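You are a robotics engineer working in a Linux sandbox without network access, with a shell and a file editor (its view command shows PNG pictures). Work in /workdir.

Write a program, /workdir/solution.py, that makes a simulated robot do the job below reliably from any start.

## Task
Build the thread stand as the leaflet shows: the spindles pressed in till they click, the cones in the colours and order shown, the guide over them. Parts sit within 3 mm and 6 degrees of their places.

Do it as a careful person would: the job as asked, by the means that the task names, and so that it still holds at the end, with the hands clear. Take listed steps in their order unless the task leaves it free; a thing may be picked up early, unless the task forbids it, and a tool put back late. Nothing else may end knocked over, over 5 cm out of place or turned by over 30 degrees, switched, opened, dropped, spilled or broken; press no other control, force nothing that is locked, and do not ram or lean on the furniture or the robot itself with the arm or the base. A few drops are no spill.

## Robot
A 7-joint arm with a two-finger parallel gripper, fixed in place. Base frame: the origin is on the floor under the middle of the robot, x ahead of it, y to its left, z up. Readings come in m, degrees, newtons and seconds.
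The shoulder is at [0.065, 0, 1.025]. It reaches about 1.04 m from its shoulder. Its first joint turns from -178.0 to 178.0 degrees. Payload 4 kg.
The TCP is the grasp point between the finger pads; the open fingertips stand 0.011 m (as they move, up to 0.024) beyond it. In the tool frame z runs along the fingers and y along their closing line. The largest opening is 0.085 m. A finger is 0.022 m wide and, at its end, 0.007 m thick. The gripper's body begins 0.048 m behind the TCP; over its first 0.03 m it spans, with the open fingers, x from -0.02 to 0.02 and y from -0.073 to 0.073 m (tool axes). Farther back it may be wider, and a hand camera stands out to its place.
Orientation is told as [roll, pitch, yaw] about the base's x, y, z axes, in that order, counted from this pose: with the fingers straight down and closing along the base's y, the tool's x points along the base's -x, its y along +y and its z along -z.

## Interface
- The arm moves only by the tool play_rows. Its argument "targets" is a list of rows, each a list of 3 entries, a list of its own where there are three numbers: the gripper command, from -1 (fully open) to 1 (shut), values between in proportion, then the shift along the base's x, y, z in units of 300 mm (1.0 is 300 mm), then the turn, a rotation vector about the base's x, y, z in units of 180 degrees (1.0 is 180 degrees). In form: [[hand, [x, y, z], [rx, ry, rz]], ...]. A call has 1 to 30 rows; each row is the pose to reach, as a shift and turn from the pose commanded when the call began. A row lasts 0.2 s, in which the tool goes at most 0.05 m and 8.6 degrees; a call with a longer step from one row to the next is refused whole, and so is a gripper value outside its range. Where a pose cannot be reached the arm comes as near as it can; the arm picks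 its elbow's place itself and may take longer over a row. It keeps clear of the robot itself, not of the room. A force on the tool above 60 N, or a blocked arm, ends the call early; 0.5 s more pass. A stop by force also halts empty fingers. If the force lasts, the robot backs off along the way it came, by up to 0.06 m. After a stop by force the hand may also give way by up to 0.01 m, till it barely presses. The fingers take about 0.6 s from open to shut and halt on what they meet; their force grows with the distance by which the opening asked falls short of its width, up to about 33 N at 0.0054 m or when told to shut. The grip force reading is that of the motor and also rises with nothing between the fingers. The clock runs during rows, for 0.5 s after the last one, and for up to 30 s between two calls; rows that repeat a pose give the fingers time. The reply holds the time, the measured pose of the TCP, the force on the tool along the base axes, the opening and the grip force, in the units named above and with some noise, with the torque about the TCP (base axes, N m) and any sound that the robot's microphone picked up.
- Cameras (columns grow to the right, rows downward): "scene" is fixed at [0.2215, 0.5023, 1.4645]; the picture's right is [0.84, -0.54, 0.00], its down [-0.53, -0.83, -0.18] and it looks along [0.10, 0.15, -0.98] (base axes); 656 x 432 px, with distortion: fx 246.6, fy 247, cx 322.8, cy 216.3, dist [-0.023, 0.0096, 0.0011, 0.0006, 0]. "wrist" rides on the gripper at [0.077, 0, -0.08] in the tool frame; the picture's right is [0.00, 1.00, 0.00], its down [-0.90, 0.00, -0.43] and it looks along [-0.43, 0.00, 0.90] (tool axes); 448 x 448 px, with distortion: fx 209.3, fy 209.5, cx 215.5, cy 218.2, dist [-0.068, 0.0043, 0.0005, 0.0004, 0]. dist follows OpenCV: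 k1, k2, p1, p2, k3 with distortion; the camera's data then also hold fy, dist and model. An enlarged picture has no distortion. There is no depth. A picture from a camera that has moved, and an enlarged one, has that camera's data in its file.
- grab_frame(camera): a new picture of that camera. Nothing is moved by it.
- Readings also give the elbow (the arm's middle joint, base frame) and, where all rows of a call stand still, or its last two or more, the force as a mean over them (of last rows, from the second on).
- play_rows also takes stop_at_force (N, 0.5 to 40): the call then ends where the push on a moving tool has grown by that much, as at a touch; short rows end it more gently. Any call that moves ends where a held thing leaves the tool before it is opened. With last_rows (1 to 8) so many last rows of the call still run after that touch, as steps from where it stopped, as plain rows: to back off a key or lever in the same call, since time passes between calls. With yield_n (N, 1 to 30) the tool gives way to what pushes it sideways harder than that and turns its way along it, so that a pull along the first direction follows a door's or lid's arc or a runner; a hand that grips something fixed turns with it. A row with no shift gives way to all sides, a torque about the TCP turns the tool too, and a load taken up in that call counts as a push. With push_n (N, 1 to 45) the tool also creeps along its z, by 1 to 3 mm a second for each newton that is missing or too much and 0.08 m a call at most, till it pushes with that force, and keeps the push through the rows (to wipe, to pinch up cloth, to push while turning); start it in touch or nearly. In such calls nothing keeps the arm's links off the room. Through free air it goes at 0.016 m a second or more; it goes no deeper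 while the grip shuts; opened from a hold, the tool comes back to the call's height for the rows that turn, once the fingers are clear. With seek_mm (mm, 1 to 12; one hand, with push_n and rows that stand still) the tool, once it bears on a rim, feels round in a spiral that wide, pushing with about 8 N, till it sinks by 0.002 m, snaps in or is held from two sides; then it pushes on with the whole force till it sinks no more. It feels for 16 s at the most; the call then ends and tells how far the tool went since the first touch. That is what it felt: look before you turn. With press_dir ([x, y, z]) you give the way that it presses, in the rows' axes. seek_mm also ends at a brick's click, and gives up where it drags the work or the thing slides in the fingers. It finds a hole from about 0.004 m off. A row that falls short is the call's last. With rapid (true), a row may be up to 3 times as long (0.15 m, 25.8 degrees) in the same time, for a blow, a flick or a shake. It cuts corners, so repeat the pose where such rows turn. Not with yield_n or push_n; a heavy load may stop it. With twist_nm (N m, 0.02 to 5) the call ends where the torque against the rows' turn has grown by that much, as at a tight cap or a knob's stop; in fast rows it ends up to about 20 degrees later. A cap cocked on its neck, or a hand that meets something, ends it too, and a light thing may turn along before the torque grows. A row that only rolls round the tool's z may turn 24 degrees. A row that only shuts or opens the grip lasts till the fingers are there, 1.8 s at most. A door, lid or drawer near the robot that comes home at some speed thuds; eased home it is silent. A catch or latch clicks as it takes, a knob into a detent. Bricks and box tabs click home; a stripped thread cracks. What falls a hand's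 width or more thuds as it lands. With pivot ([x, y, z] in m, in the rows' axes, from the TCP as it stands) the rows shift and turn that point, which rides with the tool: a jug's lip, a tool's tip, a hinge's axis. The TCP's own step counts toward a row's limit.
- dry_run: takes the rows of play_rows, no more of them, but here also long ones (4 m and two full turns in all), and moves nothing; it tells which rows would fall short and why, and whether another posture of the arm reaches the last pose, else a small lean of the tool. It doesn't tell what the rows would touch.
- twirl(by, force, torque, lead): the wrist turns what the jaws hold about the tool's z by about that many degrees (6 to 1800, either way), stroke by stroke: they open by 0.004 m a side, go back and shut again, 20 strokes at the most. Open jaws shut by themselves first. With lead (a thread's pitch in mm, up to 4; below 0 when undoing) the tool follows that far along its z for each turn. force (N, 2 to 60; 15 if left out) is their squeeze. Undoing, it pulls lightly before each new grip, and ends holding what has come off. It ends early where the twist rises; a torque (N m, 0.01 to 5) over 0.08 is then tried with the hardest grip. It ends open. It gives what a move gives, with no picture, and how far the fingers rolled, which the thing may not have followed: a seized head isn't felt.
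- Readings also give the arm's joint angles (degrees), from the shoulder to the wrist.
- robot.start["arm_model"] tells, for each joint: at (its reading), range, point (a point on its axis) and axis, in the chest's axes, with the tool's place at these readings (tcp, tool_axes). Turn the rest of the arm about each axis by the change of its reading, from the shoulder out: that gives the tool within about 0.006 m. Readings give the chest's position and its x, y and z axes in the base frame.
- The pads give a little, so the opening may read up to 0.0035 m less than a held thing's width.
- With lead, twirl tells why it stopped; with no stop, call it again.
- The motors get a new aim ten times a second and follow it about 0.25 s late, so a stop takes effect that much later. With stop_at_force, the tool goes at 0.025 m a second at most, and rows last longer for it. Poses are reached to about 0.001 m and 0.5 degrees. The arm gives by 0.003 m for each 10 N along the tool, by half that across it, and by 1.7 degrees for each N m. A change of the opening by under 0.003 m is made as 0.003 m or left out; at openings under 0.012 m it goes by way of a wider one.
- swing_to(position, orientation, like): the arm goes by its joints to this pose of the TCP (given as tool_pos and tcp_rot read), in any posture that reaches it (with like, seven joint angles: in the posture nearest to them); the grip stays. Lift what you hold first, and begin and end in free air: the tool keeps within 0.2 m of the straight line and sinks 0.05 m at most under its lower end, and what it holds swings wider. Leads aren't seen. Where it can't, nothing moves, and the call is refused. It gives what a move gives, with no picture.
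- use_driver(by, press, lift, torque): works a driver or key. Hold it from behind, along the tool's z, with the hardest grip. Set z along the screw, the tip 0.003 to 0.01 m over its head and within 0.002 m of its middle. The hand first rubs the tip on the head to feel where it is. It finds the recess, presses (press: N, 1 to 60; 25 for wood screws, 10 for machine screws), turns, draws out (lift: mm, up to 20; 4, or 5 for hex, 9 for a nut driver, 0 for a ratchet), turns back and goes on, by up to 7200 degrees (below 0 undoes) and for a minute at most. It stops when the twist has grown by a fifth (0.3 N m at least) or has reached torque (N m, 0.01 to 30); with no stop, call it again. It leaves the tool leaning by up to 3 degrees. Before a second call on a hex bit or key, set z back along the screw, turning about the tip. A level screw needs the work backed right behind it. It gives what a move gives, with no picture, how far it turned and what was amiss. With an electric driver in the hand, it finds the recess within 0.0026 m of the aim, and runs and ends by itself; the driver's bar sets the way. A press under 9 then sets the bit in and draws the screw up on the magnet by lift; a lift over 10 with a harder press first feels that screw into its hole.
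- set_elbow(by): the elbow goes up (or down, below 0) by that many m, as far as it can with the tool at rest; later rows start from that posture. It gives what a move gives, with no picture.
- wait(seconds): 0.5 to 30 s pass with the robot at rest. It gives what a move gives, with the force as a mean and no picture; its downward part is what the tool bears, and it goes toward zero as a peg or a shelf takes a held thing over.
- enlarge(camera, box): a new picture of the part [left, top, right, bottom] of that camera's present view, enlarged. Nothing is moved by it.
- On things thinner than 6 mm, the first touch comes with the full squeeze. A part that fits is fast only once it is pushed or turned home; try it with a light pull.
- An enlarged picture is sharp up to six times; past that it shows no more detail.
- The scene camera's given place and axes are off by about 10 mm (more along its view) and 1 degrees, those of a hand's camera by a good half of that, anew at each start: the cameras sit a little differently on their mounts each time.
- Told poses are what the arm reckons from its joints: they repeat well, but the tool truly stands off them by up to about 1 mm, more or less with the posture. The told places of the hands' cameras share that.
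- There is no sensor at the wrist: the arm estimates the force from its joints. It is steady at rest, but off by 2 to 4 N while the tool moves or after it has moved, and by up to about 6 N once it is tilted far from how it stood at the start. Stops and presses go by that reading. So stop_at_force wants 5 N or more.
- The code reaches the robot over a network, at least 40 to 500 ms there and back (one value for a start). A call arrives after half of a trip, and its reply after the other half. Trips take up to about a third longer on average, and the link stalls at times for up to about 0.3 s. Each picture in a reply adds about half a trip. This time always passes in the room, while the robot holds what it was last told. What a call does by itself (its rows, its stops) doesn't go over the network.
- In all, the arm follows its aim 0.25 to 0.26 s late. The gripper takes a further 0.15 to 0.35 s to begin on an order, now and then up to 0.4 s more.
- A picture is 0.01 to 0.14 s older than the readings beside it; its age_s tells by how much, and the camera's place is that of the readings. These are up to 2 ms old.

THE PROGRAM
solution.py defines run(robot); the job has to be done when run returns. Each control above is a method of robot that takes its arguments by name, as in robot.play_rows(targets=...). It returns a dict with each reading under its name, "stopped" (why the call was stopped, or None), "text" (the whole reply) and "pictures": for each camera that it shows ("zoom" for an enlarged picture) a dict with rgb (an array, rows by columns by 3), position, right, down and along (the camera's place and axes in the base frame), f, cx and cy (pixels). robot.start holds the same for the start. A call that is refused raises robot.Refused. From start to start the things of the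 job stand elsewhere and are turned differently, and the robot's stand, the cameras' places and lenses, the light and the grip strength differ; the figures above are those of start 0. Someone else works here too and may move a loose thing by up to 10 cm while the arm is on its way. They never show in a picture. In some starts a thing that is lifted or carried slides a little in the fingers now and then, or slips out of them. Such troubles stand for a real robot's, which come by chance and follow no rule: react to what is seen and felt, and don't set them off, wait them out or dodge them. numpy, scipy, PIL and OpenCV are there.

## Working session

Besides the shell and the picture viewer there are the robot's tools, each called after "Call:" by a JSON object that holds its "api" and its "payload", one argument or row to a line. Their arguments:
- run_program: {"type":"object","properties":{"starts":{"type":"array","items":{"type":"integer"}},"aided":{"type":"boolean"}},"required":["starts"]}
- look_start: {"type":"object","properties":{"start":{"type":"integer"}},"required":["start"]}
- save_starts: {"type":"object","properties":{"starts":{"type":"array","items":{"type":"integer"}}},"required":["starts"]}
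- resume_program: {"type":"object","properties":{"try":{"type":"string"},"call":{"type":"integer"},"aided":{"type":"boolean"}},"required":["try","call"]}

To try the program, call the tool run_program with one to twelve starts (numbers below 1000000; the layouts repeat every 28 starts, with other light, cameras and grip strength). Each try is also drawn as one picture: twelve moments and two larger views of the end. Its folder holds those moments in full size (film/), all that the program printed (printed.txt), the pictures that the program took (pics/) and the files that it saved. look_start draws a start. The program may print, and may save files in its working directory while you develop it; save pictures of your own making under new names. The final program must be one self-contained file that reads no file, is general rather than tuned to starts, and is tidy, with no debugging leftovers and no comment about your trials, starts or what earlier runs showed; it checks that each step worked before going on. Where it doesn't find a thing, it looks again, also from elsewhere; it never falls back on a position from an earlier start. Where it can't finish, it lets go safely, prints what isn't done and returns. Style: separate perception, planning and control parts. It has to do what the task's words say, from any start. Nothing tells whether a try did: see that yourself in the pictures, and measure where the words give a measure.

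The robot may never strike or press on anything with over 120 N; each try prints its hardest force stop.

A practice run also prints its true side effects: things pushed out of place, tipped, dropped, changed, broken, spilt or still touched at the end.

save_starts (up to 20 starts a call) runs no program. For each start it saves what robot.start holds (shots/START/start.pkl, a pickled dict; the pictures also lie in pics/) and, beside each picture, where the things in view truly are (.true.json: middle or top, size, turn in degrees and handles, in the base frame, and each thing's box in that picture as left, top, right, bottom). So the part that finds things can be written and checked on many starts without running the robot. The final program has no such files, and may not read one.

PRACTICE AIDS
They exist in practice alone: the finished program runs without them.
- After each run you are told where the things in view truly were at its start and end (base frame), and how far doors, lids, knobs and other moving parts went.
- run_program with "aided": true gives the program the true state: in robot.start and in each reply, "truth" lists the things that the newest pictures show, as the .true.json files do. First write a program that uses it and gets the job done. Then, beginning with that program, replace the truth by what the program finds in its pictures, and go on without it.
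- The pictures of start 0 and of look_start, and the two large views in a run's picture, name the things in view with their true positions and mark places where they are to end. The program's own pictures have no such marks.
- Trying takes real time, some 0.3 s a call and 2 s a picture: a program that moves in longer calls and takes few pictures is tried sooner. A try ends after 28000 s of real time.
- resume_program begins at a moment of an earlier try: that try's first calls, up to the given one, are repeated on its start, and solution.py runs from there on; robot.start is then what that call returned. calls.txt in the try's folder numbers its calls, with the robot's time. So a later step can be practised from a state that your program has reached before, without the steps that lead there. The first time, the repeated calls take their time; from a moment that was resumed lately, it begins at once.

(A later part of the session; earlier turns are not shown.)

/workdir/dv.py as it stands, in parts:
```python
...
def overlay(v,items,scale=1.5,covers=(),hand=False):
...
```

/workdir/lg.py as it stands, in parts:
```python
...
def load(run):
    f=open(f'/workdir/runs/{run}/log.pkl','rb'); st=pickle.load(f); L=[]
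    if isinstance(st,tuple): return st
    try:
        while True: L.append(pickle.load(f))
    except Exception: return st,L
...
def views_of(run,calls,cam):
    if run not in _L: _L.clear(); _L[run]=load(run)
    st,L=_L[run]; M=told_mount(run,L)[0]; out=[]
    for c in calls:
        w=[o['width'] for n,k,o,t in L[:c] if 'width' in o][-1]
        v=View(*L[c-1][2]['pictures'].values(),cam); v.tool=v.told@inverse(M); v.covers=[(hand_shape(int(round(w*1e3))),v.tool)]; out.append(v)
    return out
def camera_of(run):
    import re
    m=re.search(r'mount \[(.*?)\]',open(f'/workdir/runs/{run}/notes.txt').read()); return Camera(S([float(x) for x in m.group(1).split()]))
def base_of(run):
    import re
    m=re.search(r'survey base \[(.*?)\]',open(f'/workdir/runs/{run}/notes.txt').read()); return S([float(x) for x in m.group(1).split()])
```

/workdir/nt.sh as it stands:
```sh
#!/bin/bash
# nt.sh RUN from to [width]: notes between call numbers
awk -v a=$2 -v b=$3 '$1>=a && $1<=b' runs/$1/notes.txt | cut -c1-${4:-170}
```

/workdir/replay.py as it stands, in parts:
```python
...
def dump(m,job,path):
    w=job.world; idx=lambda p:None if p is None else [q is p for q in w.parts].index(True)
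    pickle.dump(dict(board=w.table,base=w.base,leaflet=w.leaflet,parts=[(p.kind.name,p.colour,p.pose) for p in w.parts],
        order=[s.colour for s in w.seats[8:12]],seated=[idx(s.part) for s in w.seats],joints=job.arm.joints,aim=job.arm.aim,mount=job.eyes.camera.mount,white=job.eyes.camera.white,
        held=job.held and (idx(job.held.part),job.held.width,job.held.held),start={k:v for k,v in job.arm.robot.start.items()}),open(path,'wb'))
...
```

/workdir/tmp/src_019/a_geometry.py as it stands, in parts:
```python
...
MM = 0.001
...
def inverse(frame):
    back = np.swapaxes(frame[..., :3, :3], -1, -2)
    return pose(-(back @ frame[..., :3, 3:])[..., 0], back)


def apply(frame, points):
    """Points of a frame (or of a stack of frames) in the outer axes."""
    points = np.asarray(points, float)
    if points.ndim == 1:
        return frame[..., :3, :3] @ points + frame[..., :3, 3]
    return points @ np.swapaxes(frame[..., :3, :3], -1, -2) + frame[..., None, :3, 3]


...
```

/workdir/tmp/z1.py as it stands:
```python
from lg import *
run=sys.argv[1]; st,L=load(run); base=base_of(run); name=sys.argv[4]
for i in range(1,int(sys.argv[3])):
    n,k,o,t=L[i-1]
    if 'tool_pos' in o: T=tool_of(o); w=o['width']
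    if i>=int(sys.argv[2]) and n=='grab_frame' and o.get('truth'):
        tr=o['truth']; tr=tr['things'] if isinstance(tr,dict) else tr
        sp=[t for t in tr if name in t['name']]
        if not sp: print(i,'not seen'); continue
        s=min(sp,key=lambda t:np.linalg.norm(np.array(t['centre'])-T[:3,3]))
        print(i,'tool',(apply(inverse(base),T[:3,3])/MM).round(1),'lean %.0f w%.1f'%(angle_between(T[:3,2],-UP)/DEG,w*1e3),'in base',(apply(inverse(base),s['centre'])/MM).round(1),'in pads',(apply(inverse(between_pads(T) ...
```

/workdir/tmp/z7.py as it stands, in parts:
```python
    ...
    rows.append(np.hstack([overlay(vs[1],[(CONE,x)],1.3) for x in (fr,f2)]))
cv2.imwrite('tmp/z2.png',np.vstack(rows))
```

```bash
cd /workdir; grep -n "plan white mast" runs/022_start23/notes.txt | cut -c1-200; ./nt.sh 022_start23 276 345 190
```

```text
206: 275 plan white mast c5.0 o25 take[40.2 -101.3 31.1 -175.5 0.6 39.8] leave[16.3 38.4 178.0 -0.0 -116.0 -0.0] 
 279   relocate mast 0.73 d[-1.1 1.7 4.5 0.2 -2.2 0.3]
 283   locate_gripped mast 0.58 d[-0.5 -0.0 -0.0 -0.5 0.0 -0.5]
 284 take width 11.9
 288   locate_in_hand mast 0.73 d[0.2 0.2 3.0 0.4 -2.7 0.2]
 288 measure_load 8.3 w11.9
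 288   track_base base 0.81 d[-0.1 0.7 -0.1 -0.0 -0.0 -0.1]
 293   locate_in_hand mast 0.68 d[0.0 0.0 -1.9 0.2 -5.8 -0.0]
 293 measure_load 16.3 w11.9
 293   track_base base 0.77 d[-0.7 -0.6 -0.6 0.0 -0.0 0.0]
 295 lower off [0.4 0.3 -2.8 0.2 0.1 -0.3] F [0.4 2.1 4.1]  stopped in row 8: th
 295 insert off [0.4 0.3 -2.8 0.2 0.1 -0.3] F [0.4 2.1 4.1] 
 298   locate_seated mast 0.41 d[1.4 -0.1 -2.1 1.7 5.6 0.1]
 298   sits white mast [1.4 -0.1 -2.1 1.7 5.6 0.1] True
 298 deliver done
 298 plan teal guide c3.5 o20 take[1.3 -143.6 37.8 -123.3 -123.1 -8.6] leave[24.8 29.4 264.9 -123.0 -123.4 -8.6] 
 302   relocate guide 0.82 d[-0.8 0.3 0.0 -0.2 0.3 0.1]
 306   locate_gripped guide 0.70 d[0.5 -0.2 -0.3 -0.0 -0.6 0.2]
 307 take width 20.5
 310   locate_in_hand guide 0.77 d[0.2 0.2 0.9 -0.0 1.1 -0.1]
 310 measure_load 1.2 w20.5
 310   track_base base 0.53 d[0.6 0.0 1.2 -0.0 0.0 -0.0]
 315   locate_in_hand guide 0.71 d[0.0 0.1 1.3 0.0 1.7 -0.1]
 315 measure_load 0.7 w20.5
 315   locate_mouth mast 0.05 d[-0.1 -0.3 -0.2 1.5 -0.2 -0.3]
 315 deliver SETBACK the seat of the teal guide doesn't show clearly
 319   locate_in_hand guide 0.81 d[0.2 0.1 0.8 0.0 1.1 -0.1]
 319 measure_load 0.8 w20.5
 319   track_base base 0.56 d[0.0 -0.1 0.3 -0.0 0.0 -0.1]
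 324   locate_in_hand guide 0.70 d[-0.0 0.1 1.3 0.0 1.8 -0.1]
 324 measure_load 0.9 w20.5
 324   locate_mouth mast 0.11 d[0.4 0.2 -0.2 -1.0 -0.8 -0.7]
 326 lower off [0.1 -0.3 -15.8 -0.2 -0.0 -0.0] F [1.  0.3 0.6]  None
 327 insert SETBACK the teal guide didn't go home
 327 deliver SETBACK the teal guide didn't go home
 331   locate_in_hand guide 0.80 d[0.2 0.1 0.7 0.0 1.0 -0.1]
 331 measure_load 1.0 w20.5
 331   track_base base 0.53 d[-0.0 0.3 -0.4 0.0 0.0 -0.2]
 336   locate_in_hand guide 0.76 d[-0.1 0.1 0.8 0.1 1.3 -0.2]
 336 measure_load 0.6 w20.5
 336   locate_mouth mast 0.05 d[-0.1 -0.5 -0.2 1.5 -0.4 0.4]
 338 lower off [0.1 0.1 -16.1 0.2 -0.3 0.0] F [-0.6  1.4 -0.1]  None
 339 insert SETBACK the teal guide didn't go home
 339 deliver SETBACK the teal guide didn't go home
 343   locate_in_hand guide 0.72 d[-0.1 0.1 -0.8 -0.1 -0.6 -0.2]
 343 measure_load 2.4 w20.5
 343   track_base base 0.95 d[-0.8 -0.4 0.3 -0.0 -0.0 0.3]
 345 lower off [-0.6 -0.0 -0.8 0.2 0.1 -0.2] F [-0.8 -1.9  3.3]  stopped in row 8: th
```

View /workdir/runs/022_start23/film.png

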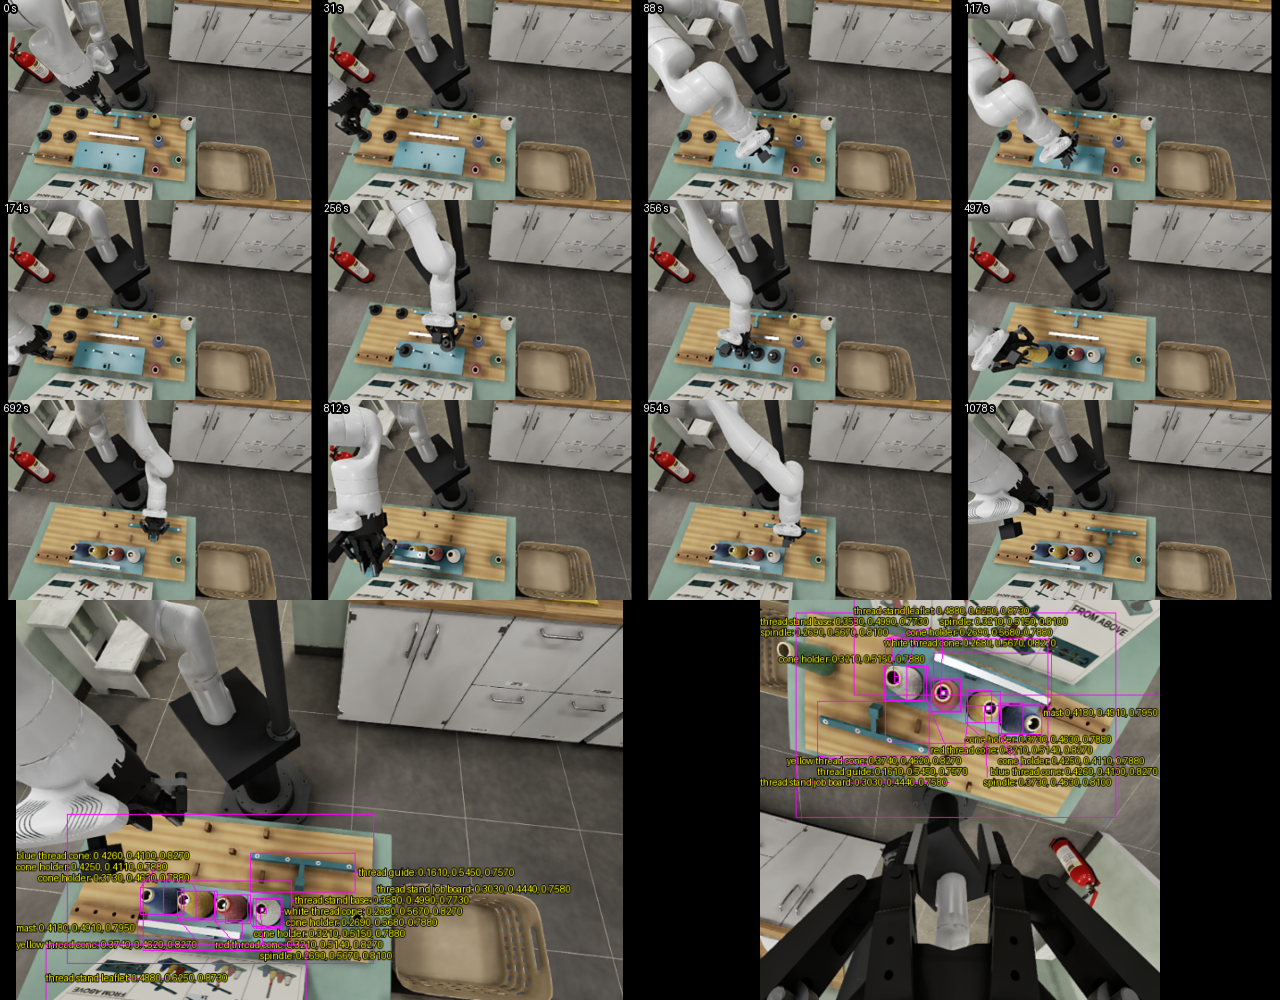

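```bash
cd /workdir && ./py tmp/z1.py 022_start23 275 312 mast; ./py lg.py 022_start23 276 299 60; cat > tmp/z8.py <<'E'
from lg import *
run=sys.argv[1]; cs=[int(x) for x in sys.argv[2:]]; cam=camera_of(run); vs=views_of(run,cs,cam)
ims=[overlay(v,[],1.0) for v in vs]
for im,c in zip(ims,cs): cv2.putText(im,str(c),(5,20),0,.7,(0,255,255),2)
while len(ims)%4: ims.append(0*ims[0])
cv2.imwrite('tmp/z2.png',np.vstack([np.hstack(ims[i:i+4]) for i in range(0,len(ims),4)]))
E
./py tmp/z8.py 022_start23 279 283 287 288 290 292 297 298
```

```text
278 tool [  70.5 -101.5   93.1] lean 25 w36.7 in base [  0.8 -92.4  13.2] in pads [ 69.8  -8.6 -79.9] tilt 90 yaw -131.0
282 tool [  38.3 -100.9   35.2] lean 24 w11.9 in base [   0.1 -100.2   13.2] in pads [ 38.2  -0.6 -22. ] tilt 90 yaw 44.0
287 tool [ 17.3  37.8 248.9] lean 64 w11.9 in base [ -3.5  37.7 211.2] in pads [-20.8  -0.3 -37.7] tilt 2 yaw 136.0
293 tool [  5.2  38.6 214.9] lean 67 w11.9 in base [-16.9  38.4 178.2] in pads [-22.1  -0.4 -36.7] tilt 1 yaw 136.0
297 tool [ 84.   36.5 192.5] lean 73 w25.2 in base [48.9 36.3 44.2] in pads [ -35.1   -0.8 -148.3] tilt 101 yaw -45.0
301 tool [   1.1 -153.6  103.9] lean 8 w41.0 in base [48.9 36.3 44.2] in pads [-189.8   48.1  -59.7] tilt 101 yaw -45.0
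305 tool [  -0.  -143.8   35.1] lean 8 w20.5 in base [48.9 36.3 44.2] in pads [-179.9   49.5    9.1] tilt 101 yaw -45.0
309 tool [ 24.3  29.9 327.2] lean 9 w20.5 in base [48.9 36.3 44.2] in pads [  -6.5   24.6 -283. ] tilt 101 yaw -45.0
276 play_ t538.8 r1828 30 [  12.3   88.5 -238.4]  p [335.4 378.5 843.1] e [-1.   0.3 -0.1] [ 0.1 -0.2  0. ] F [-1.  2.  1.] w36.7  
277 play_ t539.8 r1830 1 [0. 0. 0.]  p [335.9 378.3 843.9] e [-0.5  0.1  0.7] [ 0.  -0.3 -0. ] F [-1.  2.  1.] w36.7  
278 grab_frame r1831
279 enlarge r1833
280 play_ t544.9 r1843 5 [-22.4  23.4 -57.9] {'stop_at_force': 7} p [313.4 401.5 785.4] e [-0.6 -0.1  0.1] [ 0.2 -0.2  0.1] F [-1.  1.  2.] w36.7  
281 play_ t546.4 r1848 2 [0. 0. 0.]  p [313.5 401.5 786. ] e [-0.5 -0.1  0.7] [ 0.3 -0.2 -0. ] F [-1. -1.  3.] w11.9  
282 grab_frame r1850
283 enlarge r1852
284 play_ t550.2 r1863 4 [ 0.  0. 45.] {'stop_at_force': 14} p [313.7 402.  830.6] e [-0.3  0.4  0.3] [ 0.2 -0.3  0.1] F [-1.  1.  1.] w11.9  
285 play_ t557.1 r1886 30 [ 56.1  76.3 186.6]  p [ 369.9  478.3 1017.6] e [-0.2  0.4  0.7] [ 0.1  0.  -0.1] F [-1.  3.  1.] w11.9  
286 play_ t561.9 r1902 20 [ 27.   36.7 -17.2]  p [396.8 514.4 999.7] e [-0.3 -0.2  0. ] [-0.1  0.1  0.2] F [-0.  2.  2.] w11.9  
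287 grab_frame r1904
288 enlarge r1906
289 play_ t564.7 r1913 3 [ -8.2   9.2 -34.1]  p [387.6 523.9 965.9] e [-1.3  0.2  0.4] [0.1 0.1 0.4] F [0. 1. 2.] w11.9  
290 enlarge r1915
291 play_ t566.2 r1919 2 [ 0.3 -0.1 -0.1]  p [388.8 523.5 965.7] e [-0.4 -0.1  0.2] [0.1 0.1 0.5] F [1. 2. 2.] w11.9  
292 enlarge r1921
293 grab_frame r1923
294 play_ t569.3 r1932 3 [ 7.4 -8.7 -6.7]  p [396.1 515.4 959.1] e [-0.5  0.5  0.4] [0.1 0.1 0.1] F [-0.  2.  3.] w11.9  
295 play_ t572.9 r1950 8 [  0.4  -0.2 -50.1] {'stop_at_force': 7} p [396.5 515.1 922.2] e [-0.5  0.4 13.5] [0.3 0.1 0.1] F [0. 2. 4.] w11.9  stopped in row 8: the force on the tool changed by as much a
296 play_ t575.4 r1977 7 [ 46.6 -47.8  21. ]  p [443.  466.3 943.3] e [-0.1 -1.   0.1] [ 0.1  0.1 -0. ] F [-1.  3.  3.] w25.2  
297 grab_frame r1979
298 enlarge r1981
299 play_ t583.9 r1998 30 [-193.   -76.2  -75.6]  p [249.8 390.1 866.6] e [-0.3 -1.  -1.1] [-0.1  0.3  0.3] F [-1. -0.  0.] w41.0  
```

View /workdir/tmp/z2.png

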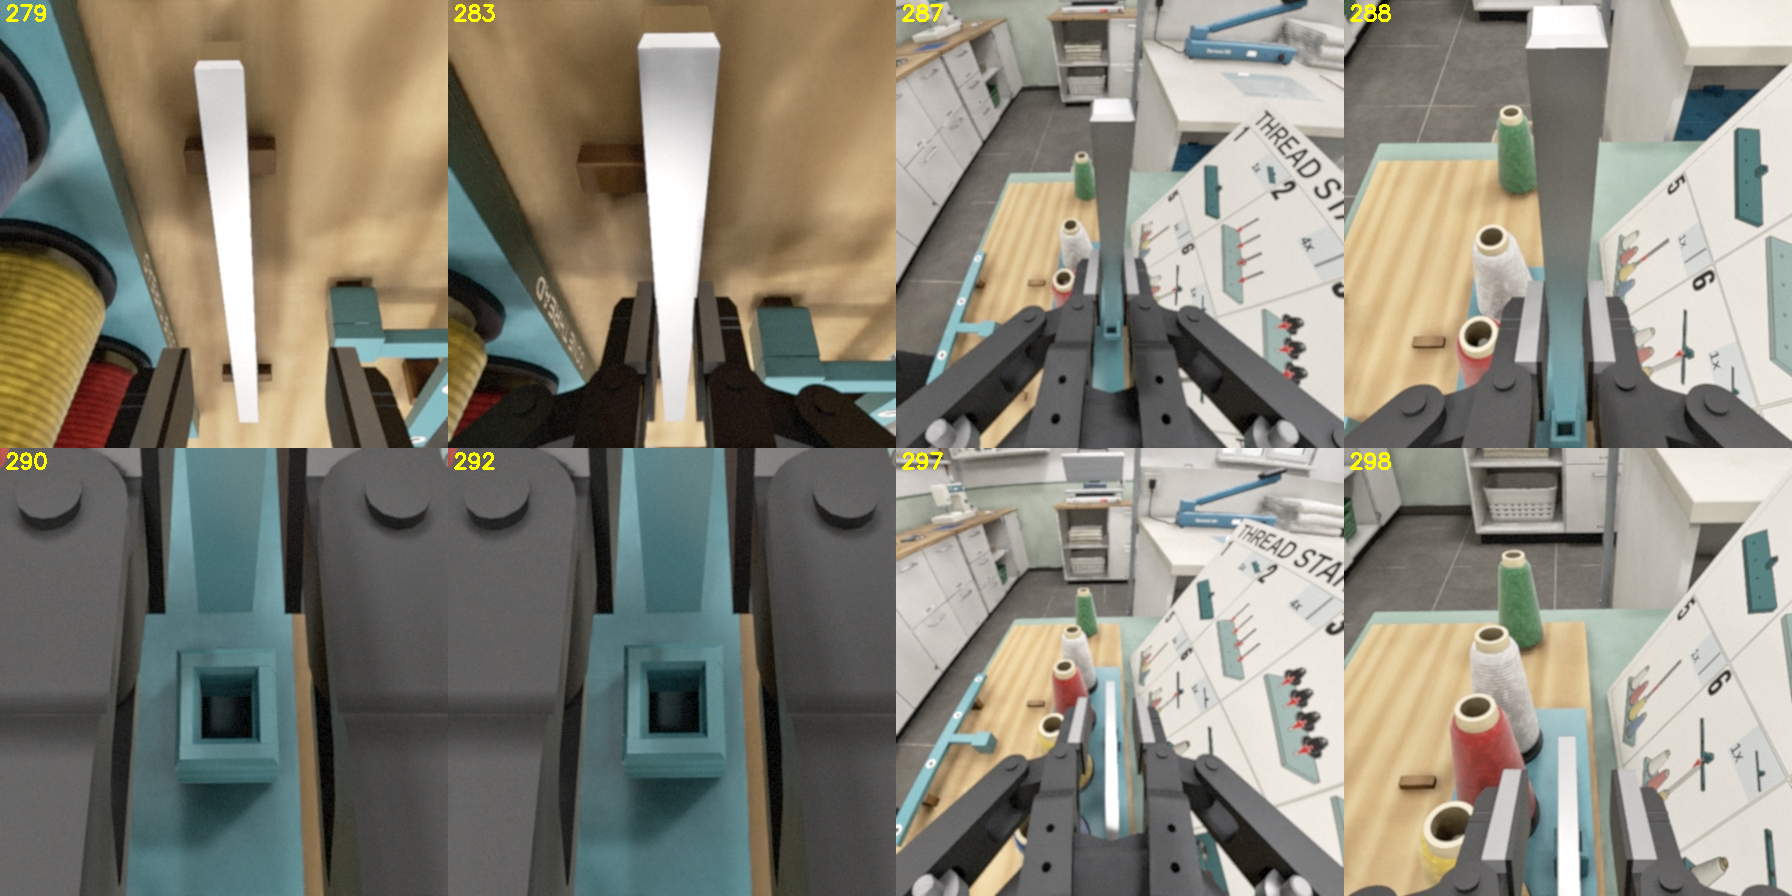

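```bash
cd /workdir && for r in runs/02[012]_start*; do echo "== $r"; awk '/plan white mast/{f=1} /plan teal guide/{f=0} f' $r/notes.txt | grep "mast\|lower" | grep -v "plan \|search\|inspect" | cut -c6-75 | sed 's/locate_//; s/ mast//' | tr -s ' ' | tr '\n' '|' | cut -c1-520; echo; done
```

```text
== runs/020_start14

== runs/020_start18
 relocate 0.79 d[0.6 -0.2 1.1 -0.9 0.0 0.0]| gripped 0.77 d[0.6 -0.1 -0.1 -1.5 -0.1 -0.6]| in_hand 0.72 d[-0.1 -0.0 -0.1 0.1 -0.2 0.3]| in_hand 0.81 d[-0.1 0.1 0.0 0.3 0.2 0.5]|lower off [-0.1 0.4 1.0 -0.1 0.2 0.3] F [-0.3 -1.8 2.8] stopped in r| seated 0.83 d[-1.5 -0.1 1.0 -0.0 0.9 -0.3]| sits white [-1.5 -0.1 1.0 -0.0 0.9 -0.3] True|

== runs/020_start2
 relocate 0.78 d[0.8 -0.4 1.7 0.5 -1.2 -0.1]| gripped 0.74 d[1.1 -0.0 0.3 0.1 0.1 -0.5]| in_hand 0.78 d[-0.4 -0.0 -0.1 0.1 -0.3 0.2]| in_hand 0.78 d[-0.2 -0.1 -0.3 0.1 -0.0 0.1]|lower off [-0.1 -0.1 -0.0 0.4 -0.1 0.1] F [ 0.8 -1.7 1.3] stopped in| seated 0.80 d[0.4 1.2 -0.3 0.4 0.0 -0.1]| sits white [0.4 1.2 -0.3 0.4 0.0 -0.1] True|

== runs/020_start22

== runs/020_start5
 relocate 0.77 d[-0.5 0.8 1.5 0.9 -0.6 -0.1]| gripped 0.59 d[3.3 -0.2 -0.2 0.5 -4.2 0.2]| in_hand 0.64 d[-0.2 -0.2 2.4 0.5 3.6 -0.2]| in_hand 0.69 d[-0.1 -0.1 -0.0 -0.0 0.2 -0.2]|lower off [0.8 0.8 0.8 -0.1 0.3 0.0] F [ 0.9 -0.9 1. ] stopped in ro| seated 0.74 d[-2.7 -0.2 2.2 -0.1 1.9 -0.3]| sits white [-2.7 -0.2 2.2 -0.1 1.9 -0.3] True|

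== runs/020_start7
 relocate 0.78 d[0.9 -0.3 0.7 0.9 -1.4 -0.1]| gripped 0.70 d[0.7 0.0 0.4 -0.1 -0.2 -0.2]| seated 0.11 d[-0.7 0.6 -0.0 -0.6 -0.7 -0.1]| relocate 0.81 d[-0.4 -0.7 1.2 0.8 -0.8 0.1]| gripped 0.68 d[0.6 0.6 0.1 -0.3 -0.1 -1.1]| in_hand 0.79 d[-0.0 0.0 0.1 -0.4 0.0 0.3]| in_hand 0.78 d[-0.0 0.1 0.1 -0.5 -0.0 0.4]| in_hand 0.76 d[0.2 0.1 0.0 0.5 0.2 0.6]| in_hand 0.77 d[0.0 -0.0 0.2 0.5 0.1 0.3]|lower off [0.4 0.2 -0.7 0.2 0.1 0.1] F [ 0.7 4.8 -2.2] stopped in ro| seated 0.83 d[-0.6 -0.2 -0.0 -0.1 0.7 1.9]| sits white [-

== runs/020_start8

== runs/020_start9
 relocate 0.79 d[0.8 -0.6 1.4 0.2 -0.3 0.0]| gripped 0.74 d[-0.1 -0.2 -0.0 -0.0 0.0 -0.1]| in_hand 0.57 d[-0.3 0.0 -0.1 0.1 -0.2 -0.1]| in_hand 0.62 d[2.2 -0.7 0.3 -0.2 -2.0 -0.7]| in_hand 0.79 d[-0.1 0.0 -0.0 0.0 -0.0 0.1]|lower off [-0.3 0.2 0.2 0.2 -0.2 0.3] F [-2.9 -1.2 0.5] stopped in r| seated 0.73 d[-0.2 0.7 -0.2 0.1 -0.1 0.2]| sits white [-0.2 0.7 -0.2 0.1 -0.1 0.2] True|

== runs/021_start116
 relocate 0.80 d[1.2 -0.8 1.0 2.2 -1.6 0.0]| gripped 0.58 d[-1.0 -0.7 0.0 -1.0 1.0 0.1]| in_hand 0.77 d[-0.0 0.3 1.8 0.1 -1.7 0.4]| in_hand 0.72 d[-0.0 -0.1 -0.3 0.0 0.1 0.1]|lower off [0.5 -0.4 1.0 0.2 0.1 0.2] F [ 2.8 -2.1 1.3] stopped in ro| seated 0.84 d[-0.4 -0.3 1.1 0.1 0.5 -0.1]| sits white [-0.4 -0.3 1.1 0.1 0.5 -0.1] True|

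== runs/021_start122
 relocate 0.77 d[-0.4 0.6 1.0 0.3 -0.2 -0.1]| gripped 0.73 d[0.1 0.3 -0.1 -0.1 0.2 -0.4]| in_hand 0.83 d[-0.1 0.0 -0.1 0.2 0.0 0.4]| in_hand 0.81 d[-0.0 -0.1 0.1 0.2 0.1 0.1]|lower off [-0.8 -0.3 1.2 0.2 -0.2 0.0] F [0. 1.5 1.3] stopped in row| seated 0.90 d[-0.6 -0.3 1.1 -0.0 0.3 -0.2]| sits white [-0.6 -0.3 1.1 -0.0 0.3 -0.2] True|

== runs/021_start123
 relocate 0.80 d[-0.9 -0.4 1.1 -1.2 -0.2 0.0]| gripped 0.73 d[1.0 -0.5 0.1 -0.9 0.1 -1.3]| in_hand 0.66 d[-0.1 -0.1 -0.1 0.1 -0.6 0.3]| in_hand 0.75 d[0.3 0.7 -0.0 1.0 0.0 -0.1]|lower off [0.5 0.7 0.7 0.2 -0.1 0.1] F [-1.2 2.6 1.2] stopped in ro| seated 0.74 d[-0.4 0.1 0.5 0.0 0.2 0.4]| sits white [-0.4 0.1 0.5 0.0 0.2 0.4] True|

== runs/021_start124
 relocate 0.75 d[0.4 -1.8 2.5 0.1 -1.6 -0.2]| gripped 0.63 d[3.9 0.4 0.1 0.3 2.7 -0.6]| in_hand 0.57 d[-0.0 -0.3 3.3 0.1 -3.8 0.4]| in_hand 0.59 d[-6.6 0.0 0.7 -0.1 -0.4 1.5]| in_hand 0.77 d[-0.1 0.0 0.3 0.1 1.5 -0.0]|lower off [-0.1 0.6 1.1 -0.0 -0.2 -0.1] F [ 1.2 -0.3 -1.4] stopped in| seated 0.78 d[0.1 1.7 0.2 1.1 0.2 1.1]| sits white [0.1 1.7 0.2 1.1 0.2 1.1] True|

== runs/021_start125
 relocate 0.73 d[0.2 1.0 0.7 1.1 -1.0 0.2]| gripped 0.67 d[0.4 -0.3 -0.1 0.4 0.0 0.2]| in_hand 0.84 d[0.0 0.1 0.0 0.1 0.0 0.3]| in_hand 0.83 d[0.0 0.0 0.2 0.1 0.1 0.2]|lower off [0.6 0.2 0.9 0.1 0.2 -0.3] F [-0.6 3.1 3.9] stopped in ro| seated 0.87 d[-0.9 0.0 1.1 -0.0 0.6 0.4]| sits white [-0.9 0.0 1.1 -0.0 0.6 0.4] True|

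== runs/021_start126
 relocate 0.75 d[1.0 0.8 0.5 1.1 -1.4 0.0]| gripped 0.69 d[-0.3 0.1 0.2 0.7 0.2 0.6]| in_hand 0.73 d[0.1 -0.1 0.2 -0.1 0.4 -0.2]| in_hand 0.77 d[0.2 -0.1 0.1 -0.1 0.0 -0.1]|lower off [0.3 0.8 1.2 -0.0 0.1 0.1] F [ 1.7 -2.4 2.7] stopped in ro| seated 0.89 d[-1.3 0.1 1.9 -0.1 0.5 -0.2]| sits white [-1.3 0.1 1.9 -0.1 0.5 -0.2] True|

== runs/021_start127
 relocate 0.77 d[0.8 -0.7 1.6 3.2 -1.5 0.1]| gripped 0.67 d[-1.3 -0.3 0.0 -0.6 -0.2 0.3]| in_hand 0.68 d[0.1 -0.1 2.3 0.1 -0.1 -0.0]| in_hand 0.57 d[-0.0 -0.0 0.8 0.1 -0.0 0.2]| in_hand 0.57 d[-0.5 0.1 0.6 0.1 -0.1 0.6]|lower off [0.3 -0.7 -0.4 0.6 0.1 0.1] F [-0.4 -0.3 3.9] stopped in r| seated 0.75 d[-0.6 -0.0 0.1 0.2 0.7 0.1]| sits white [-0.6 -0.0 0.1 0.2 0.7 0.1] True|

== runs/021_start134
 relocate 0.76 d[-1.6 -0.1 0.4 1.3 2.2 0.0]| gripped 0.73 d[1.1 -0.4 0.1 0.3 0.1 -0.5]| in_hand 0.71 d[0.3 -0.3 0.2 0.3 0.3 0.4]| in_hand 0.82 d[0.0 -0.2 0.2 0.2 0.3 0.5]|lower off [0.5 -0.5 1.4 -0.3 0.2 0.1] F [-2. -0.2 -0.5] stopped in r| seated 0.81 d[-2.0 -0.3 3.2 -0.0 2.1 0.2]| sits white [-2.0 -0.3 3.2 -0.0 2.1 0.2] True|

== runs/022_start16
 relocate 0.67 d[1.1 -1.7 1.8 1.1 -0.2 0.1]| gripped 0.52 d[-0.3 -0.5 -0.1 0.1 -2.5 0.8]| in_hand 0.65 d[0.0 -0.1 2.5 -0.4 2.5 0.2]| in_hand 0.69 d[0.1 -0.0 0.0 -0.0 -0.2 -0.0]|lower off [0.4 0.6 0.8 0.0 0.2 0.4] F [-0.9 2.1 2.2] stopped in row| seated 0.86 d[-0.7 0.1 0.5 0.1 0.2 0.0]| sits white [-0.7 0.1 0.5 0.1 0.2 0.0] True|

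== runs/022_start17
 relocate 0.73 d[1.6 -1.6 2.7 -0.3 -1.5 0.1]| gripped 0.60 d[0.4 0.5 -0.1 -0.3 0.1 -0.8]| in_hand 0.68 d[-0.0 -0.1 -1.1 0.1 -3.0 0.6]| in_hand 0.71 d[-0.1 -0.1 11.8 0.2 2.0 0.1]|lower off [-0.3 -0.8 38.6 1.7 -1.1 -0.1] F [ 2.3 -2.4 -1.2] stopped i|insert SETBACK the white didn't find its way in|deliver SETBACK the white didn't find its way in| in_hand 0.70 d[-0.0 0.4 -11.0 0.5 -1.6 -0.5]| in_hand 0.76 d[0.0 -0.0 0.3 -0.2 1.6 0.1]|lower off [4.7 -3.0 4.4 1.4 1.8 0.0] F [-0.4 -0.4 3.4] stopped in ro| seated 0.79 d[-0

== runs/022_start19
 relocate 0.81 d[0.2 -0.5 3.5 -0.7 -2.5 -0.0]| gripped 0.75 d[1.9 0.1 0.0 -0.6 -0.0 -2.1]| in_hand 0.63 d[0.1 -0.0 -0.2 0.5 -3.1 0.6]| in_hand 0.81 d[-0.0 0.5 0.2 0.3 3.3 0.0]|lower off [0.4 -0.2 -0.0 0.7 -0.3 0.2] F [-1.2 0.7 3.1] stopped in | seated 0.78 d[0.3 0.7 -0.8 0.2 -0.0 0.1]| sits white [0.3 0.7 -0.8 0.2 -0.0 0.1] True|

== runs/022_start20
 relocate 0.76 d[1.8 -0.6 1.7 3.2 -2.0 0.1]| gripped 0.64 d[0.6 -0.9 -0.1 -0.6 -0.1 0.3]| in_hand 0.74 d[0.1 0.1 2.1 0.0 -0.3 -0.2]| in_hand 0.76 d[0.0 -0.2 2.2 0.0 -0.2 -0.2]|lower off [-0.0 0.4 -0.7 0.1 0.1 0.3] F [0.6 0.1 1.8] stopped in row | seated 0.83 d[-2.2 0.3 0.4 0.2 2.0 0.2]| sits white [-2.2 0.3 0.4 0.2 2.0 0.2] True|

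== runs/022_start21
 relocate 0.76 d[0.8 -1.4 2.7 -1.8 0.7 -0.1]| gripped 0.66 d[1.9 -0.1 -0.1 0.2 -1.0 -0.7]| in_hand 0.65 d[0.0 0.4 0.1 0.4 0.2 0.3]| in_hand 0.70 d[-0.1 0.2 0.2 0.4 1.1 0.1]|lower off [-0.7 0.5 2.9 0.2 -0.3 0.1] F [ 0.2 3.2 -0.2] stopped in r| seated 0.72 d[0.0 0.4 1.6 0.3 0.0 -0.2]| sits white [0.0 0.4 1.6 0.3 0.0 -0.2] True|

== runs/022_start23
 relocate 0.73 d[-1.1 1.7 4.5 0.2 -2.2 0.3]| gripped 0.58 d[-0.5 -0.0 -0.0 -0.5 0.0 -0.5]| in_hand 0.73 d[0.2 0.2 3.0 0.4 -2.7 0.2]| in_hand 0.68 d[0.0 0.0 -1.9 0.2 -5.8 -0.0]|lower off [0.4 0.3 -2.8 0.2 0.1 -0.3] F [0.4 2.1 4.1] stopped in row | seated 0.41 d[1.4 -0.1 -2.1 1.7 5.6 0.1]| sits white [1.4 -0.1 -2.1 1.7 5.6 0.1] True|

== runs/022_start24
 relocate 0.81 d[1.1 -0.9 2.4 -0.4 -0.9 0.2]| gripped 0.71 d[0.5 -0.1 0.0 -0.9 -0.0 -0.6]| in_hand 0.63 d[-0.2 -0.0 -0.1 -0.0 -1.3 0.5]| in_hand 0.79 d[-0.1 0.2 0.0 0.2 1.3 0.1]|lower off [-0.4 -0.6 0.2 0.2 0.0 0.1] F [-1.5 3.8 2.1] stopped in r| seated 0.78 d[0.2 0.7 -1.8 0.2 0.0 -0.4]| sits white [0.2 0.7 -1.8 0.2 0.0 -0.4] True|

== runs/022_start25
 relocate 0.83 d[-5.6 -2.4 2.4 -1.4 -1.2 -0.2]| relocate 0.82 d[0.9 -0.1 0.6 1.4 -1.8 -0.1]| gripped 0.74 d[0.8 -0.7 0.2 1.2 0.1 -0.4]| in_hand 0.70 d[-0.1 0.0 -0.0 0.1 -0.1 0.5]| in_hand 0.77 d[-0.1 -0.2 0.1 0.2 0.0 0.6]|lower off [-0.3 1.0 -0.4 0.2 -0.3 0.2] F [ 0.2 2.2 -1.2] stopped in | seated 0.79 d[-0.2 0.6 -0.2 0.3 -0.1 0.6]| sits white [-0.2 0.6 -0.2 0.3 -0.1 0.6] True|
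```

```bash
cd /workdir && cat src/a_geometry.py | sed -n 1,241p
```

```text
"""Builds the thread stand of the leaflet: spindles, cone holders, cones, mast and guide.

The file has five parts: geometry and the shapes of the kit, perception, planning, control, and the job.
Lengths are in metres and poses are 4 x 4 matrices in the robot's base frame unless a name says otherwise.
"""
import copy
import itertools
from collections import Counter
from dataclasses import dataclass, field
from functools import cached_property, lru_cache

import cv2
import numpy as np
from scipy.spatial.transform import Rotation

# ======================================================================================================
# Geometry
# ======================================================================================================

MM = 0.001
DEG = np.pi / 180
EX, EY, UP = np.eye(3)


def unit(v):
    return v / np.maximum(np.linalg.norm(v, axis=-1, keepdims=True), 1e-12)


def turn(rotvec):
    rotvec = np.array(rotvec, float)
    return Rotation.from_rotvec(rotvec.reshape(-1, 3)).as_matrix().reshape(rotvec.shape + (3,))


def turn_between(a, b):
    """Rotation vector, in base axes, that takes the orientation of pose a to that of pose b."""
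    return Rotation.from_matrix(b[..., :3, :3] @ np.swapaxes(a[..., :3, :3], -1, -2)).as_rotvec()


def angle_between(a, b):
    return np.arccos(np.clip(np.sum(unit(a) * unit(b), axis=-1), -1, 1))


def pose(place=(0, 0, 0), axes=np.eye(3)):
    place, axes = np.asarray(place, float), np.asarray(axes, float)
    out = np.zeros(np.broadcast_shapes(place.shape[:-1], axes.shape[:-2]) + (4, 4))
    out[..., :3, :3], out[..., :3, 3], out[..., 3, 3] = axes, place, 1
    return out


def inverse(frame):
    back = np.swapaxes(frame[..., :3, :3], -1, -2)
    return pose(-(back @ frame[..., :3, 3:])[..., 0], back)


def apply(frame, points):
    """Points of a frame (or of a stack of frames) in the outer axes."""
    points = np.asarray(points, float)
    if points.ndim == 1:
        return frame[..., :3, :3] @ points + frame[..., :3, 3]
    return points @ np.swapaxes(frame[..., :3, :3], -1, -2) + frame[..., None, :3, 3]


def shifted(frame, by):
    return pose(frame[..., :3, 3] + by, frame[..., :3, :3])


def raised(frame, by):
    """The frame moved along its own z."""
    return shifted(frame, by * frame[..., :3, 2])


def nudge(step):
    """Pose of a small step: three shifts, then a rotation vector."""
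    return pose(step[..., :3], turn(step[..., 3:]))


def step_of(frame):
    return np.r_[frame[:3, 3], Rotation.from_matrix(frame[:3, :3]).as_rotvec()]


def axes_from(z, x_hint):
    """Right-handed axes with the given z, and x as near to the hint as can be."""
    z = unit(np.asarray(z, float))
    y = unit(np.cross(z, x_hint))
    return np.stack([np.cross(y, z), y, np.broadcast_to(z, y.shape)], axis=-1)


def heading(angle):
    return np.stack([np.cos(angle), np.sin(angle), np.zeros_like(angle)], axis=-1)


def turn_about_z(angle):
    return pose(axes=turn(np.multiply.outer(angle, UP)))


class Box:
    """Convex piece given by its limits along x, y and z of a frame, in millimetres."""

    def __init__(self, xs, ys, zs, frame=np.eye(4)):
        low, high = np.array([xs, ys, zs], float).T * MM
        self.half = (high - low) / 2
        self.centre, self.axes = apply(frame, (low + high) / 2), frame[:3, :3]
        self.corners = apply(frame, list(itertools.product(*zip(low, high))))
        normals = np.vstack([self.axes.T, -self.axes.T])
        self.planes = np.c_[normals, -np.tile(self.half, 2) - normals @ self.centre]

    def lines(self, _eye):
        return [(self.corners[i], self.corners[i | bit]) for i in range(8) for bit in (1, 2, 4) if not i & bit]

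    def distance(self, points):
        return outside(np.abs((points - self.centre) @ self.axes) - self.half)

    def balls(self):
        radius = self.half.min()
        rows = [np.linspace(-h + radius, h - radius, int(np.ceil(h / radius - 0.3))) for h in self.half]
        centres = np.array(list(itertools.product(*rows))) @ self.axes.T + self.centre
        return np.vstack([np.c_[centres, np.full(len(centres), radius)], np.c_[self.corners, np.zeros(8)]])


class Frustum:
    """Convex piece of revolution about z, from (height, radius) to (height, radius), in millimetres."""

    def __init__(self, foot, head):
        (self.z0, self.r0), (self.z1, self.r1) = np.array([foot, head], float) * MM
        self.slope = (self.r1 - self.r0) / (self.z1 - self.z0)
        around = heading(np.arange(20) * np.pi / 10)
        self.corners = np.vstack([around * self.r0 + UP * self.z0, around * self.r1 + UP * self.z1])
        sides = np.c_[around - UP * self.slope, np.full(20, self.slope * self.z0 - self.r0)]
        self.planes = np.vstack([sides / np.hypot(1, self.slope), [0, 0, 1, -self.z1], [0, 0, -1, self.z0]])

    def radius_at(self, z):
        return self.r0 + self.slope * (z - self.z0)

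    def lines(self, eye):
        """The two straight lines of the outline as seen from the eye."""
        ratio = self.radius_at(eye[2]) / max(np.hypot(eye[0], eye[1]), 1e-9)
        if abs(ratio) >= 1:
            return []
        sides = heading(np.arctan2(eye[1], eye[0]) + np.arccos(ratio) * np.array([1, -1]))
        return [(side * self.r0 + UP * self.z0, side * self.r1 + UP * self.z1) for side in sides]

    def distance(self, points):
        z = points[..., 2]
        side = np.hypot(points[..., 0], points[..., 1]) - self.radius_at(np.clip(z, self.z0, self.z1))
        return outside(np.stack([side / np.hypot(1, self.slope), np.maximum(self.z0 - z, z - self.z1)], axis=-1))

    def balls(self):
        low, high = self.z0 + self.r0, self.z1 - self.r1
        z = np.linspace(low, high, int((high - low) / self.r1) + 2) if high > low else np.r_[self.z0 + self.z1] / 2
        core = z[:, None] * UP
        rims = self.corners[::2] if self.r0 > 5 * MM else self.corners[::5]
        return np.vstack([np.c_[core, -self.distance(core)], np.c_[rims, np.zeros(len(rims))]])


def outside(excess):
    """Signed distance from the amounts by which points exceed limits that are square to each other."""
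    return np.linalg.norm(np.maximum(excess, 0), axis=-1) + np.minimum(excess.max(-1), 0)


class Shape:
    """A union of convex pieces, with the edges by which it is recognised.

    outlined: pieces whose straight edges count; rings: circles about z (x, y, z, radius, in mm);
    loops: closed chains of straight edges (mm).
    """
    SAMPLES = 36

    def __init__(self, pieces, outlined=(), rings=(), loops=()):
        self.pieces, self.outlined = pieces, outlined
        self.rings = np.array(rings, float).reshape(-1, 1, 4) * MM
        loops = [np.array(loop, float) * MM for loop in loops]
        self.segments = [pair for loop in loops for pair in zip(loop, np.roll(loop, -1, axis=0))]
        self.corners = np.vstack([piece.corners for piece in pieces])
        self.low, self.high = self.corners.min(0), self.corners.max(0)
        self.middle = (self.low + self.high) / 2
        self.radius = np.linalg.norm(self.corners - self.middle, axis=1).max()

    @cached_property
    def balls(self):
        """Balls (x, y, z, radius) that stand in for the shape when it is tested against others."""
        return np.vstack([piece.balls() for piece in self.pieces])

    def distance(self, points):
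        return np.min([piece.distance(points) for piece in self.pieces], axis=0)

    def travel(self, start, end):
        """The farthest that a point of the shape moves between two poses."""
        return np.linalg.norm(apply(end - start, self.corners), axis=1).max()

    def hides(self, eye, points, margin):
        """Which points lie behind the shape, grown by the margin, as seen from the eye (shape's frame)."""
        rays = (points - eye).T
        hidden = np.zeros(len(points), bool)
        for piece in self.pieces:
            gap = piece.planes[:, :3] @ eye + piece.planes[:, 3] - margin
            rate = piece.planes[:, :3] @ rays
            with np.errstate(divide="ignore", invalid="ignore"):
                at = -gap[:, None] / rate
            enter, leave = np.where(rate < 0, at, 0).max(0), np.where(rate >= 0, at, 1).min(0)
            hidden |= (0 < enter) & (enter < np.minimum(leave, 1))
        return hidden

    def edges(self, eye):
        """Points and directions along each edge (edges by samples by 3), as seen from the eye (shape's frame)."""
        ends = np.reshape(self.segments + [line for piece in self.outlined for line in piece.lines(eye)], (-1, 2, 3))
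        start, span = ends[:, :1], ends[:, 1:] - ends[:, :1]
        around = heading(np.arange(self.SAMPLES) * 2 * np.pi / self.SAMPLES)
        straight = start + span * np.linspace(0.07, 0.93, self.SAMPLES)[:, None]
        round_ = self.rings[..., :3] + self.rings[..., 3:] * around
        ways = [np.broadcast_to(unit(span), straight.shape), np.broadcast_to(np.cross(UP, around), round_.shape)]
        return np.concatenate([straight, round_]), np.concatenate(ways)


def clearance(balls, frames, bodies, enough=30 * MM):
    """For each frame, the least distance of its balls from the bodies (capped at `enough`)."""
    points = apply(frames, balls[:, :3])
    least = np.full(points.shape[:-1], enough)
    radii = np.broadcast_to(balls[:, 3], least.shape)
    flat = points.reshape(-1, 3)
    low, high, reach = flat.min(0), flat.max(0), enough + balls[:, 3].max()
    for shape, frame in bodies:
        corners = apply(frame, shape.corners)
        if (corners.min(0) > high + reach).any() or (corners.max(0) < low - reach).any():
            continue
        near = ((points > corners.min(0) - (enough + radii)[..., None])
                & (points < corners.max(0) + (enough + radii)[..., None])).all(-1)
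        if near.any():
            least[near] = np.minimum(least[near], shape.distance(apply(inverse(frame), points[near])) - radii[near])
    return least.min(-1)


def lathe(profile):
    return [Frustum(a, b) for a, b in zip(profile, profile[1:]) if b[0] > a[0]]


def rectangle(xs, ys, z):
    return [(xs[0], ys[0], z), (xs[1], ys[0], z), (xs[1], ys[1], z), (xs[0], ys[1], z)]


def square(half, z, y=0):
    return rectangle((-half, half), (y - half, y + half), z)
```

```bash
cd /workdir && cat > tmp/m1.py <<'E'
# dataset of mast transfers
from lg import *
import re,glob
out={}
for d in sorted(glob.glob('runs/02[012]_start*')):
    run=d[5:]; N=[(int(l[:4]),l[5:].strip()) for l in open(d+'/notes.txt') if l[:4].strip().isdigit()]
    rel=[c for c,t in N if t.startswith('relocate mast')]; gr=[c for c,t in N if t.startswith('locate_gripped mast')]
    if not gr: continue
    g=gr[0]; r=max(c for c in rel if c<g)
    end=min([c for c,t in N if c>g and (t.startswith('lower') or 'SETBACK' in t)])
    ih=sorted({c for c,t in N if t.startswith('locate_in_hand mast') and g<c<=end})
    st,L=load(run); pics=lambda a,b:[i for i in range(a,b+1) if L[i-1][0] in('grab_frame','enlarge')]
    sets={'hover':[r-1,r],'grip':[g-1,g]}
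    if ih: sets['carry']=[ih[0]-1,ih[0]]
    if len(ih)>1: sets['sight']=pics(ih[0]+1,ih[1])
    se=[c for c,t in N if t.startswith('locate_seated mast') and c>end]
    if se and se[0]<end+5: sets['seated']=[se[0]-1,se[0]]
    cam=camera_of(run); base=base_of(run); D={'base':base}
    for k,cs in sets.items():
        vs=views_of(run,cs,cam); c=[c for c in cs if L[c-1][0]=='grab_frame'][0]
        tr=[t for t in L[c-1][2]['truth'] if t['name']=='mast']
        for v in vs: v.rgb=v.rgb.astype(np.uint8); v.tone=None
        D[k]=(vs,tr[0] if tr else None)
    out[run]=D; print(run,{k:(apply(inverse(base),v[1]['centre'])/MM).round(1).tolist() if v[1] else None for k,v in D.items() if k!='base'})
pickle.dump(out,open('tmp/masts.pkl','wb'))
E
./py tmp/m1.py; ls -la tmp/masts.pkl
```

```text
020_start18 {'hover': [-1.1, -91.4, 13.2], 'grip': [-1.1, -99.8, 13.2], 'carry': [-3.3, 39.5, 209.2], 'sight': [-15.3, 40.2, 178.2], 'seated': [-1.1, 38.7, 137.2]}
020_start2 {'hover': [-0.7, -91.2, 13.5], 'grip': [-0.7, -99.7, 13.5], 'carry': [-0.0, 39.6, 208.5], 'sight': [-0.7, 51.6, 178.5], 'seated': [-0.7, 38.9, 137.5]}
020_start5 {'hover': [0.1, -92.0, 13.8], 'grip': [0.1, -100.5, 13.8], 'carry': [-3.7, 37.4, 213.8], 'sight': [-14.3, 48.0, 177.8], 'seated': [-0.8, 37.4, 137.8]}
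020_start7 {'hover': [-0.7, -90.9, 13.7], 'grip': [-0.0, -100.1, 13.7]}
020_start9 {'hover': [1.3, -91.4, 13.7], 'grip': [1.3, -101.3, 13.7], 'carry': [0.6, 39.5, 209.7], 'sight': [2.0, 50.8, 192.7], 'seated': [1.3, 38.7, 137.7]}
021_start116 {'hover': [0.5, -91.2, 13.2], 'grip': [0.5, -99.7, 13.2], 'carry': [-0.6, 40.3, 210.2], 'sight': [-14.1, 41.0, 177.2], 'seated': [0.1, 38.2, 137.2]}
021_start122 {'hover': [0.5, -92.1, 14.1], 'grip': [-0.2, -101.3, 14.1], 'carry': [-0.9, 38.0, 210.1], 'sight': [-13.6, 47.9, 179.1], 'seated': [-0.9, 38.0, 138.1]}
021_start123 {'hover': [-0.4, -92.7, 14.1], 'grip': [-1.1, -101.9, 14.1], 'carry': [0.4, 39.5, 210.1], 'sight': [3.9, 50.1, 193.1], 'seated': [-1.1, 36.7, 138.1]}
021_start124 {'hover': [-1.0, -90.9, 13.9], 'grip': [-1.6, -100.1, 13.9], 'carry': [-2.8, 40.6, 211.9], 'sight': [8.4, 54.8, 178.9], 'seated': [-1.4, 39.2, 137.9]}
021_start125 {'hover': [0.7, -91.9, 13.7], 'grip': [0.7, -101.8, 13.7], 'carry': [-1.2, 38.9, 209.7], 'sight': [-14.6, 39.6, 177.7], 'seated': [0.2, 37.5, 137.7]}
021_start126 {'hover': [0.1, -92.3, 13.6], 'grip': [0.8, -100.1, 13.6], 'carry': [0.1, 36.3, 209.6], 'sight': [-12.6, 37.8, 177.6], 'seated': [0.1, 37.8, 137.6]}
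021_start127 {'hover': [-0.3, -93.3, 13.4], 'grip': [0.3, -102.5, 13.4], 'carry': [-2.5, 38.2, 210.4], 'sight': [-14.5, 39.0, 177.4], 'seated': [0.3, 36.8, 137.4]}
021_start134 {'hover': [-1.0, -92.2, 15.0], 'grip': [-1.0, -99.2, 15.0], 'carry': [-1.0, 38.8, 210.0], 'sight': [-17.0, 46.8, 179.0], 'seated': [0.0, 37.8, 139.0]}
022_start16 {'hover': [-0.1, -91.6, 13.6], 'grip': [1.3, -101.5, 13.6], 'carry': [-2.9, 38.5, 212.6], 'sight': [-38.3, 45.6, 177.6], 'seated': [0.6, 37.8, 137.6]}
022_start17 {'hover': [0.2, -92.7, 14.1], 'grip': [-0.5, -100.5, 14.1], 'carry': [-0.7, 40.9, 209.1], 'sight': [-0.7, 55.1, 180.1]}
022_start19 {'hover': [-0.1, -91.6, 12.9], 'grip': [-0.8, -99.4, 12.9], 'carry': [0.6, 40.6, 209.9], 'sight': [1.3, 55.4, 178.9], 'seated': [-0.1, 38.5, 136.9]}
022_start20 {'hover': [0.9, -91.1, 13.4], 'grip': [0.9, -99.6, 13.4], 'carry': [-3.1, 40.4, 211.4], 'sight': [-14.4, 40.4, 178.4], 'seated': [1.1, 39.0, 137.4]}
022_start21 {'hover': [-0.8, -92.3, 13.9], 'grip': [-0.8, -100.8, 13.9], 'carry': [0.6, 40.7, 209.9], 'sight': [0.6, 53.4, 176.9], 'seated': [-0.8, 37.8, 137.9]}
022_start23 {'hover': [0.8, -92.4, 13.2], 'grip': [0.1, -100.2, 13.2], 'carry': [-3.5, 37.7, 211.2], 'sight': [-16.9, 38.4, 178.2], 'seated': [48.9, 36.3, 44.2]}
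022_start24 {'hover': [1.3, -91.8, 13.9], 'grip': [0.6, -99.6, 13.9], 'carry': [0.4, 40.4, 209.9], 'sight': [1.7, 51.8, 177.9], 'seated': [1.1, 38.3, 137.9]}
022_start25 {'hover': [-1.7, -98.5, 12.9], 'grip': [-2.4, -104.9, 12.9], 'carry': [0.2, 41.5, 208.9], 'sight': [9.4, 53.5, 177.9], 'seated': [-0.5, 38.0, 136.9]}
-rw-r--r-- 1 agent agent 133973082 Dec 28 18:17 tmp/masts.pkl
```

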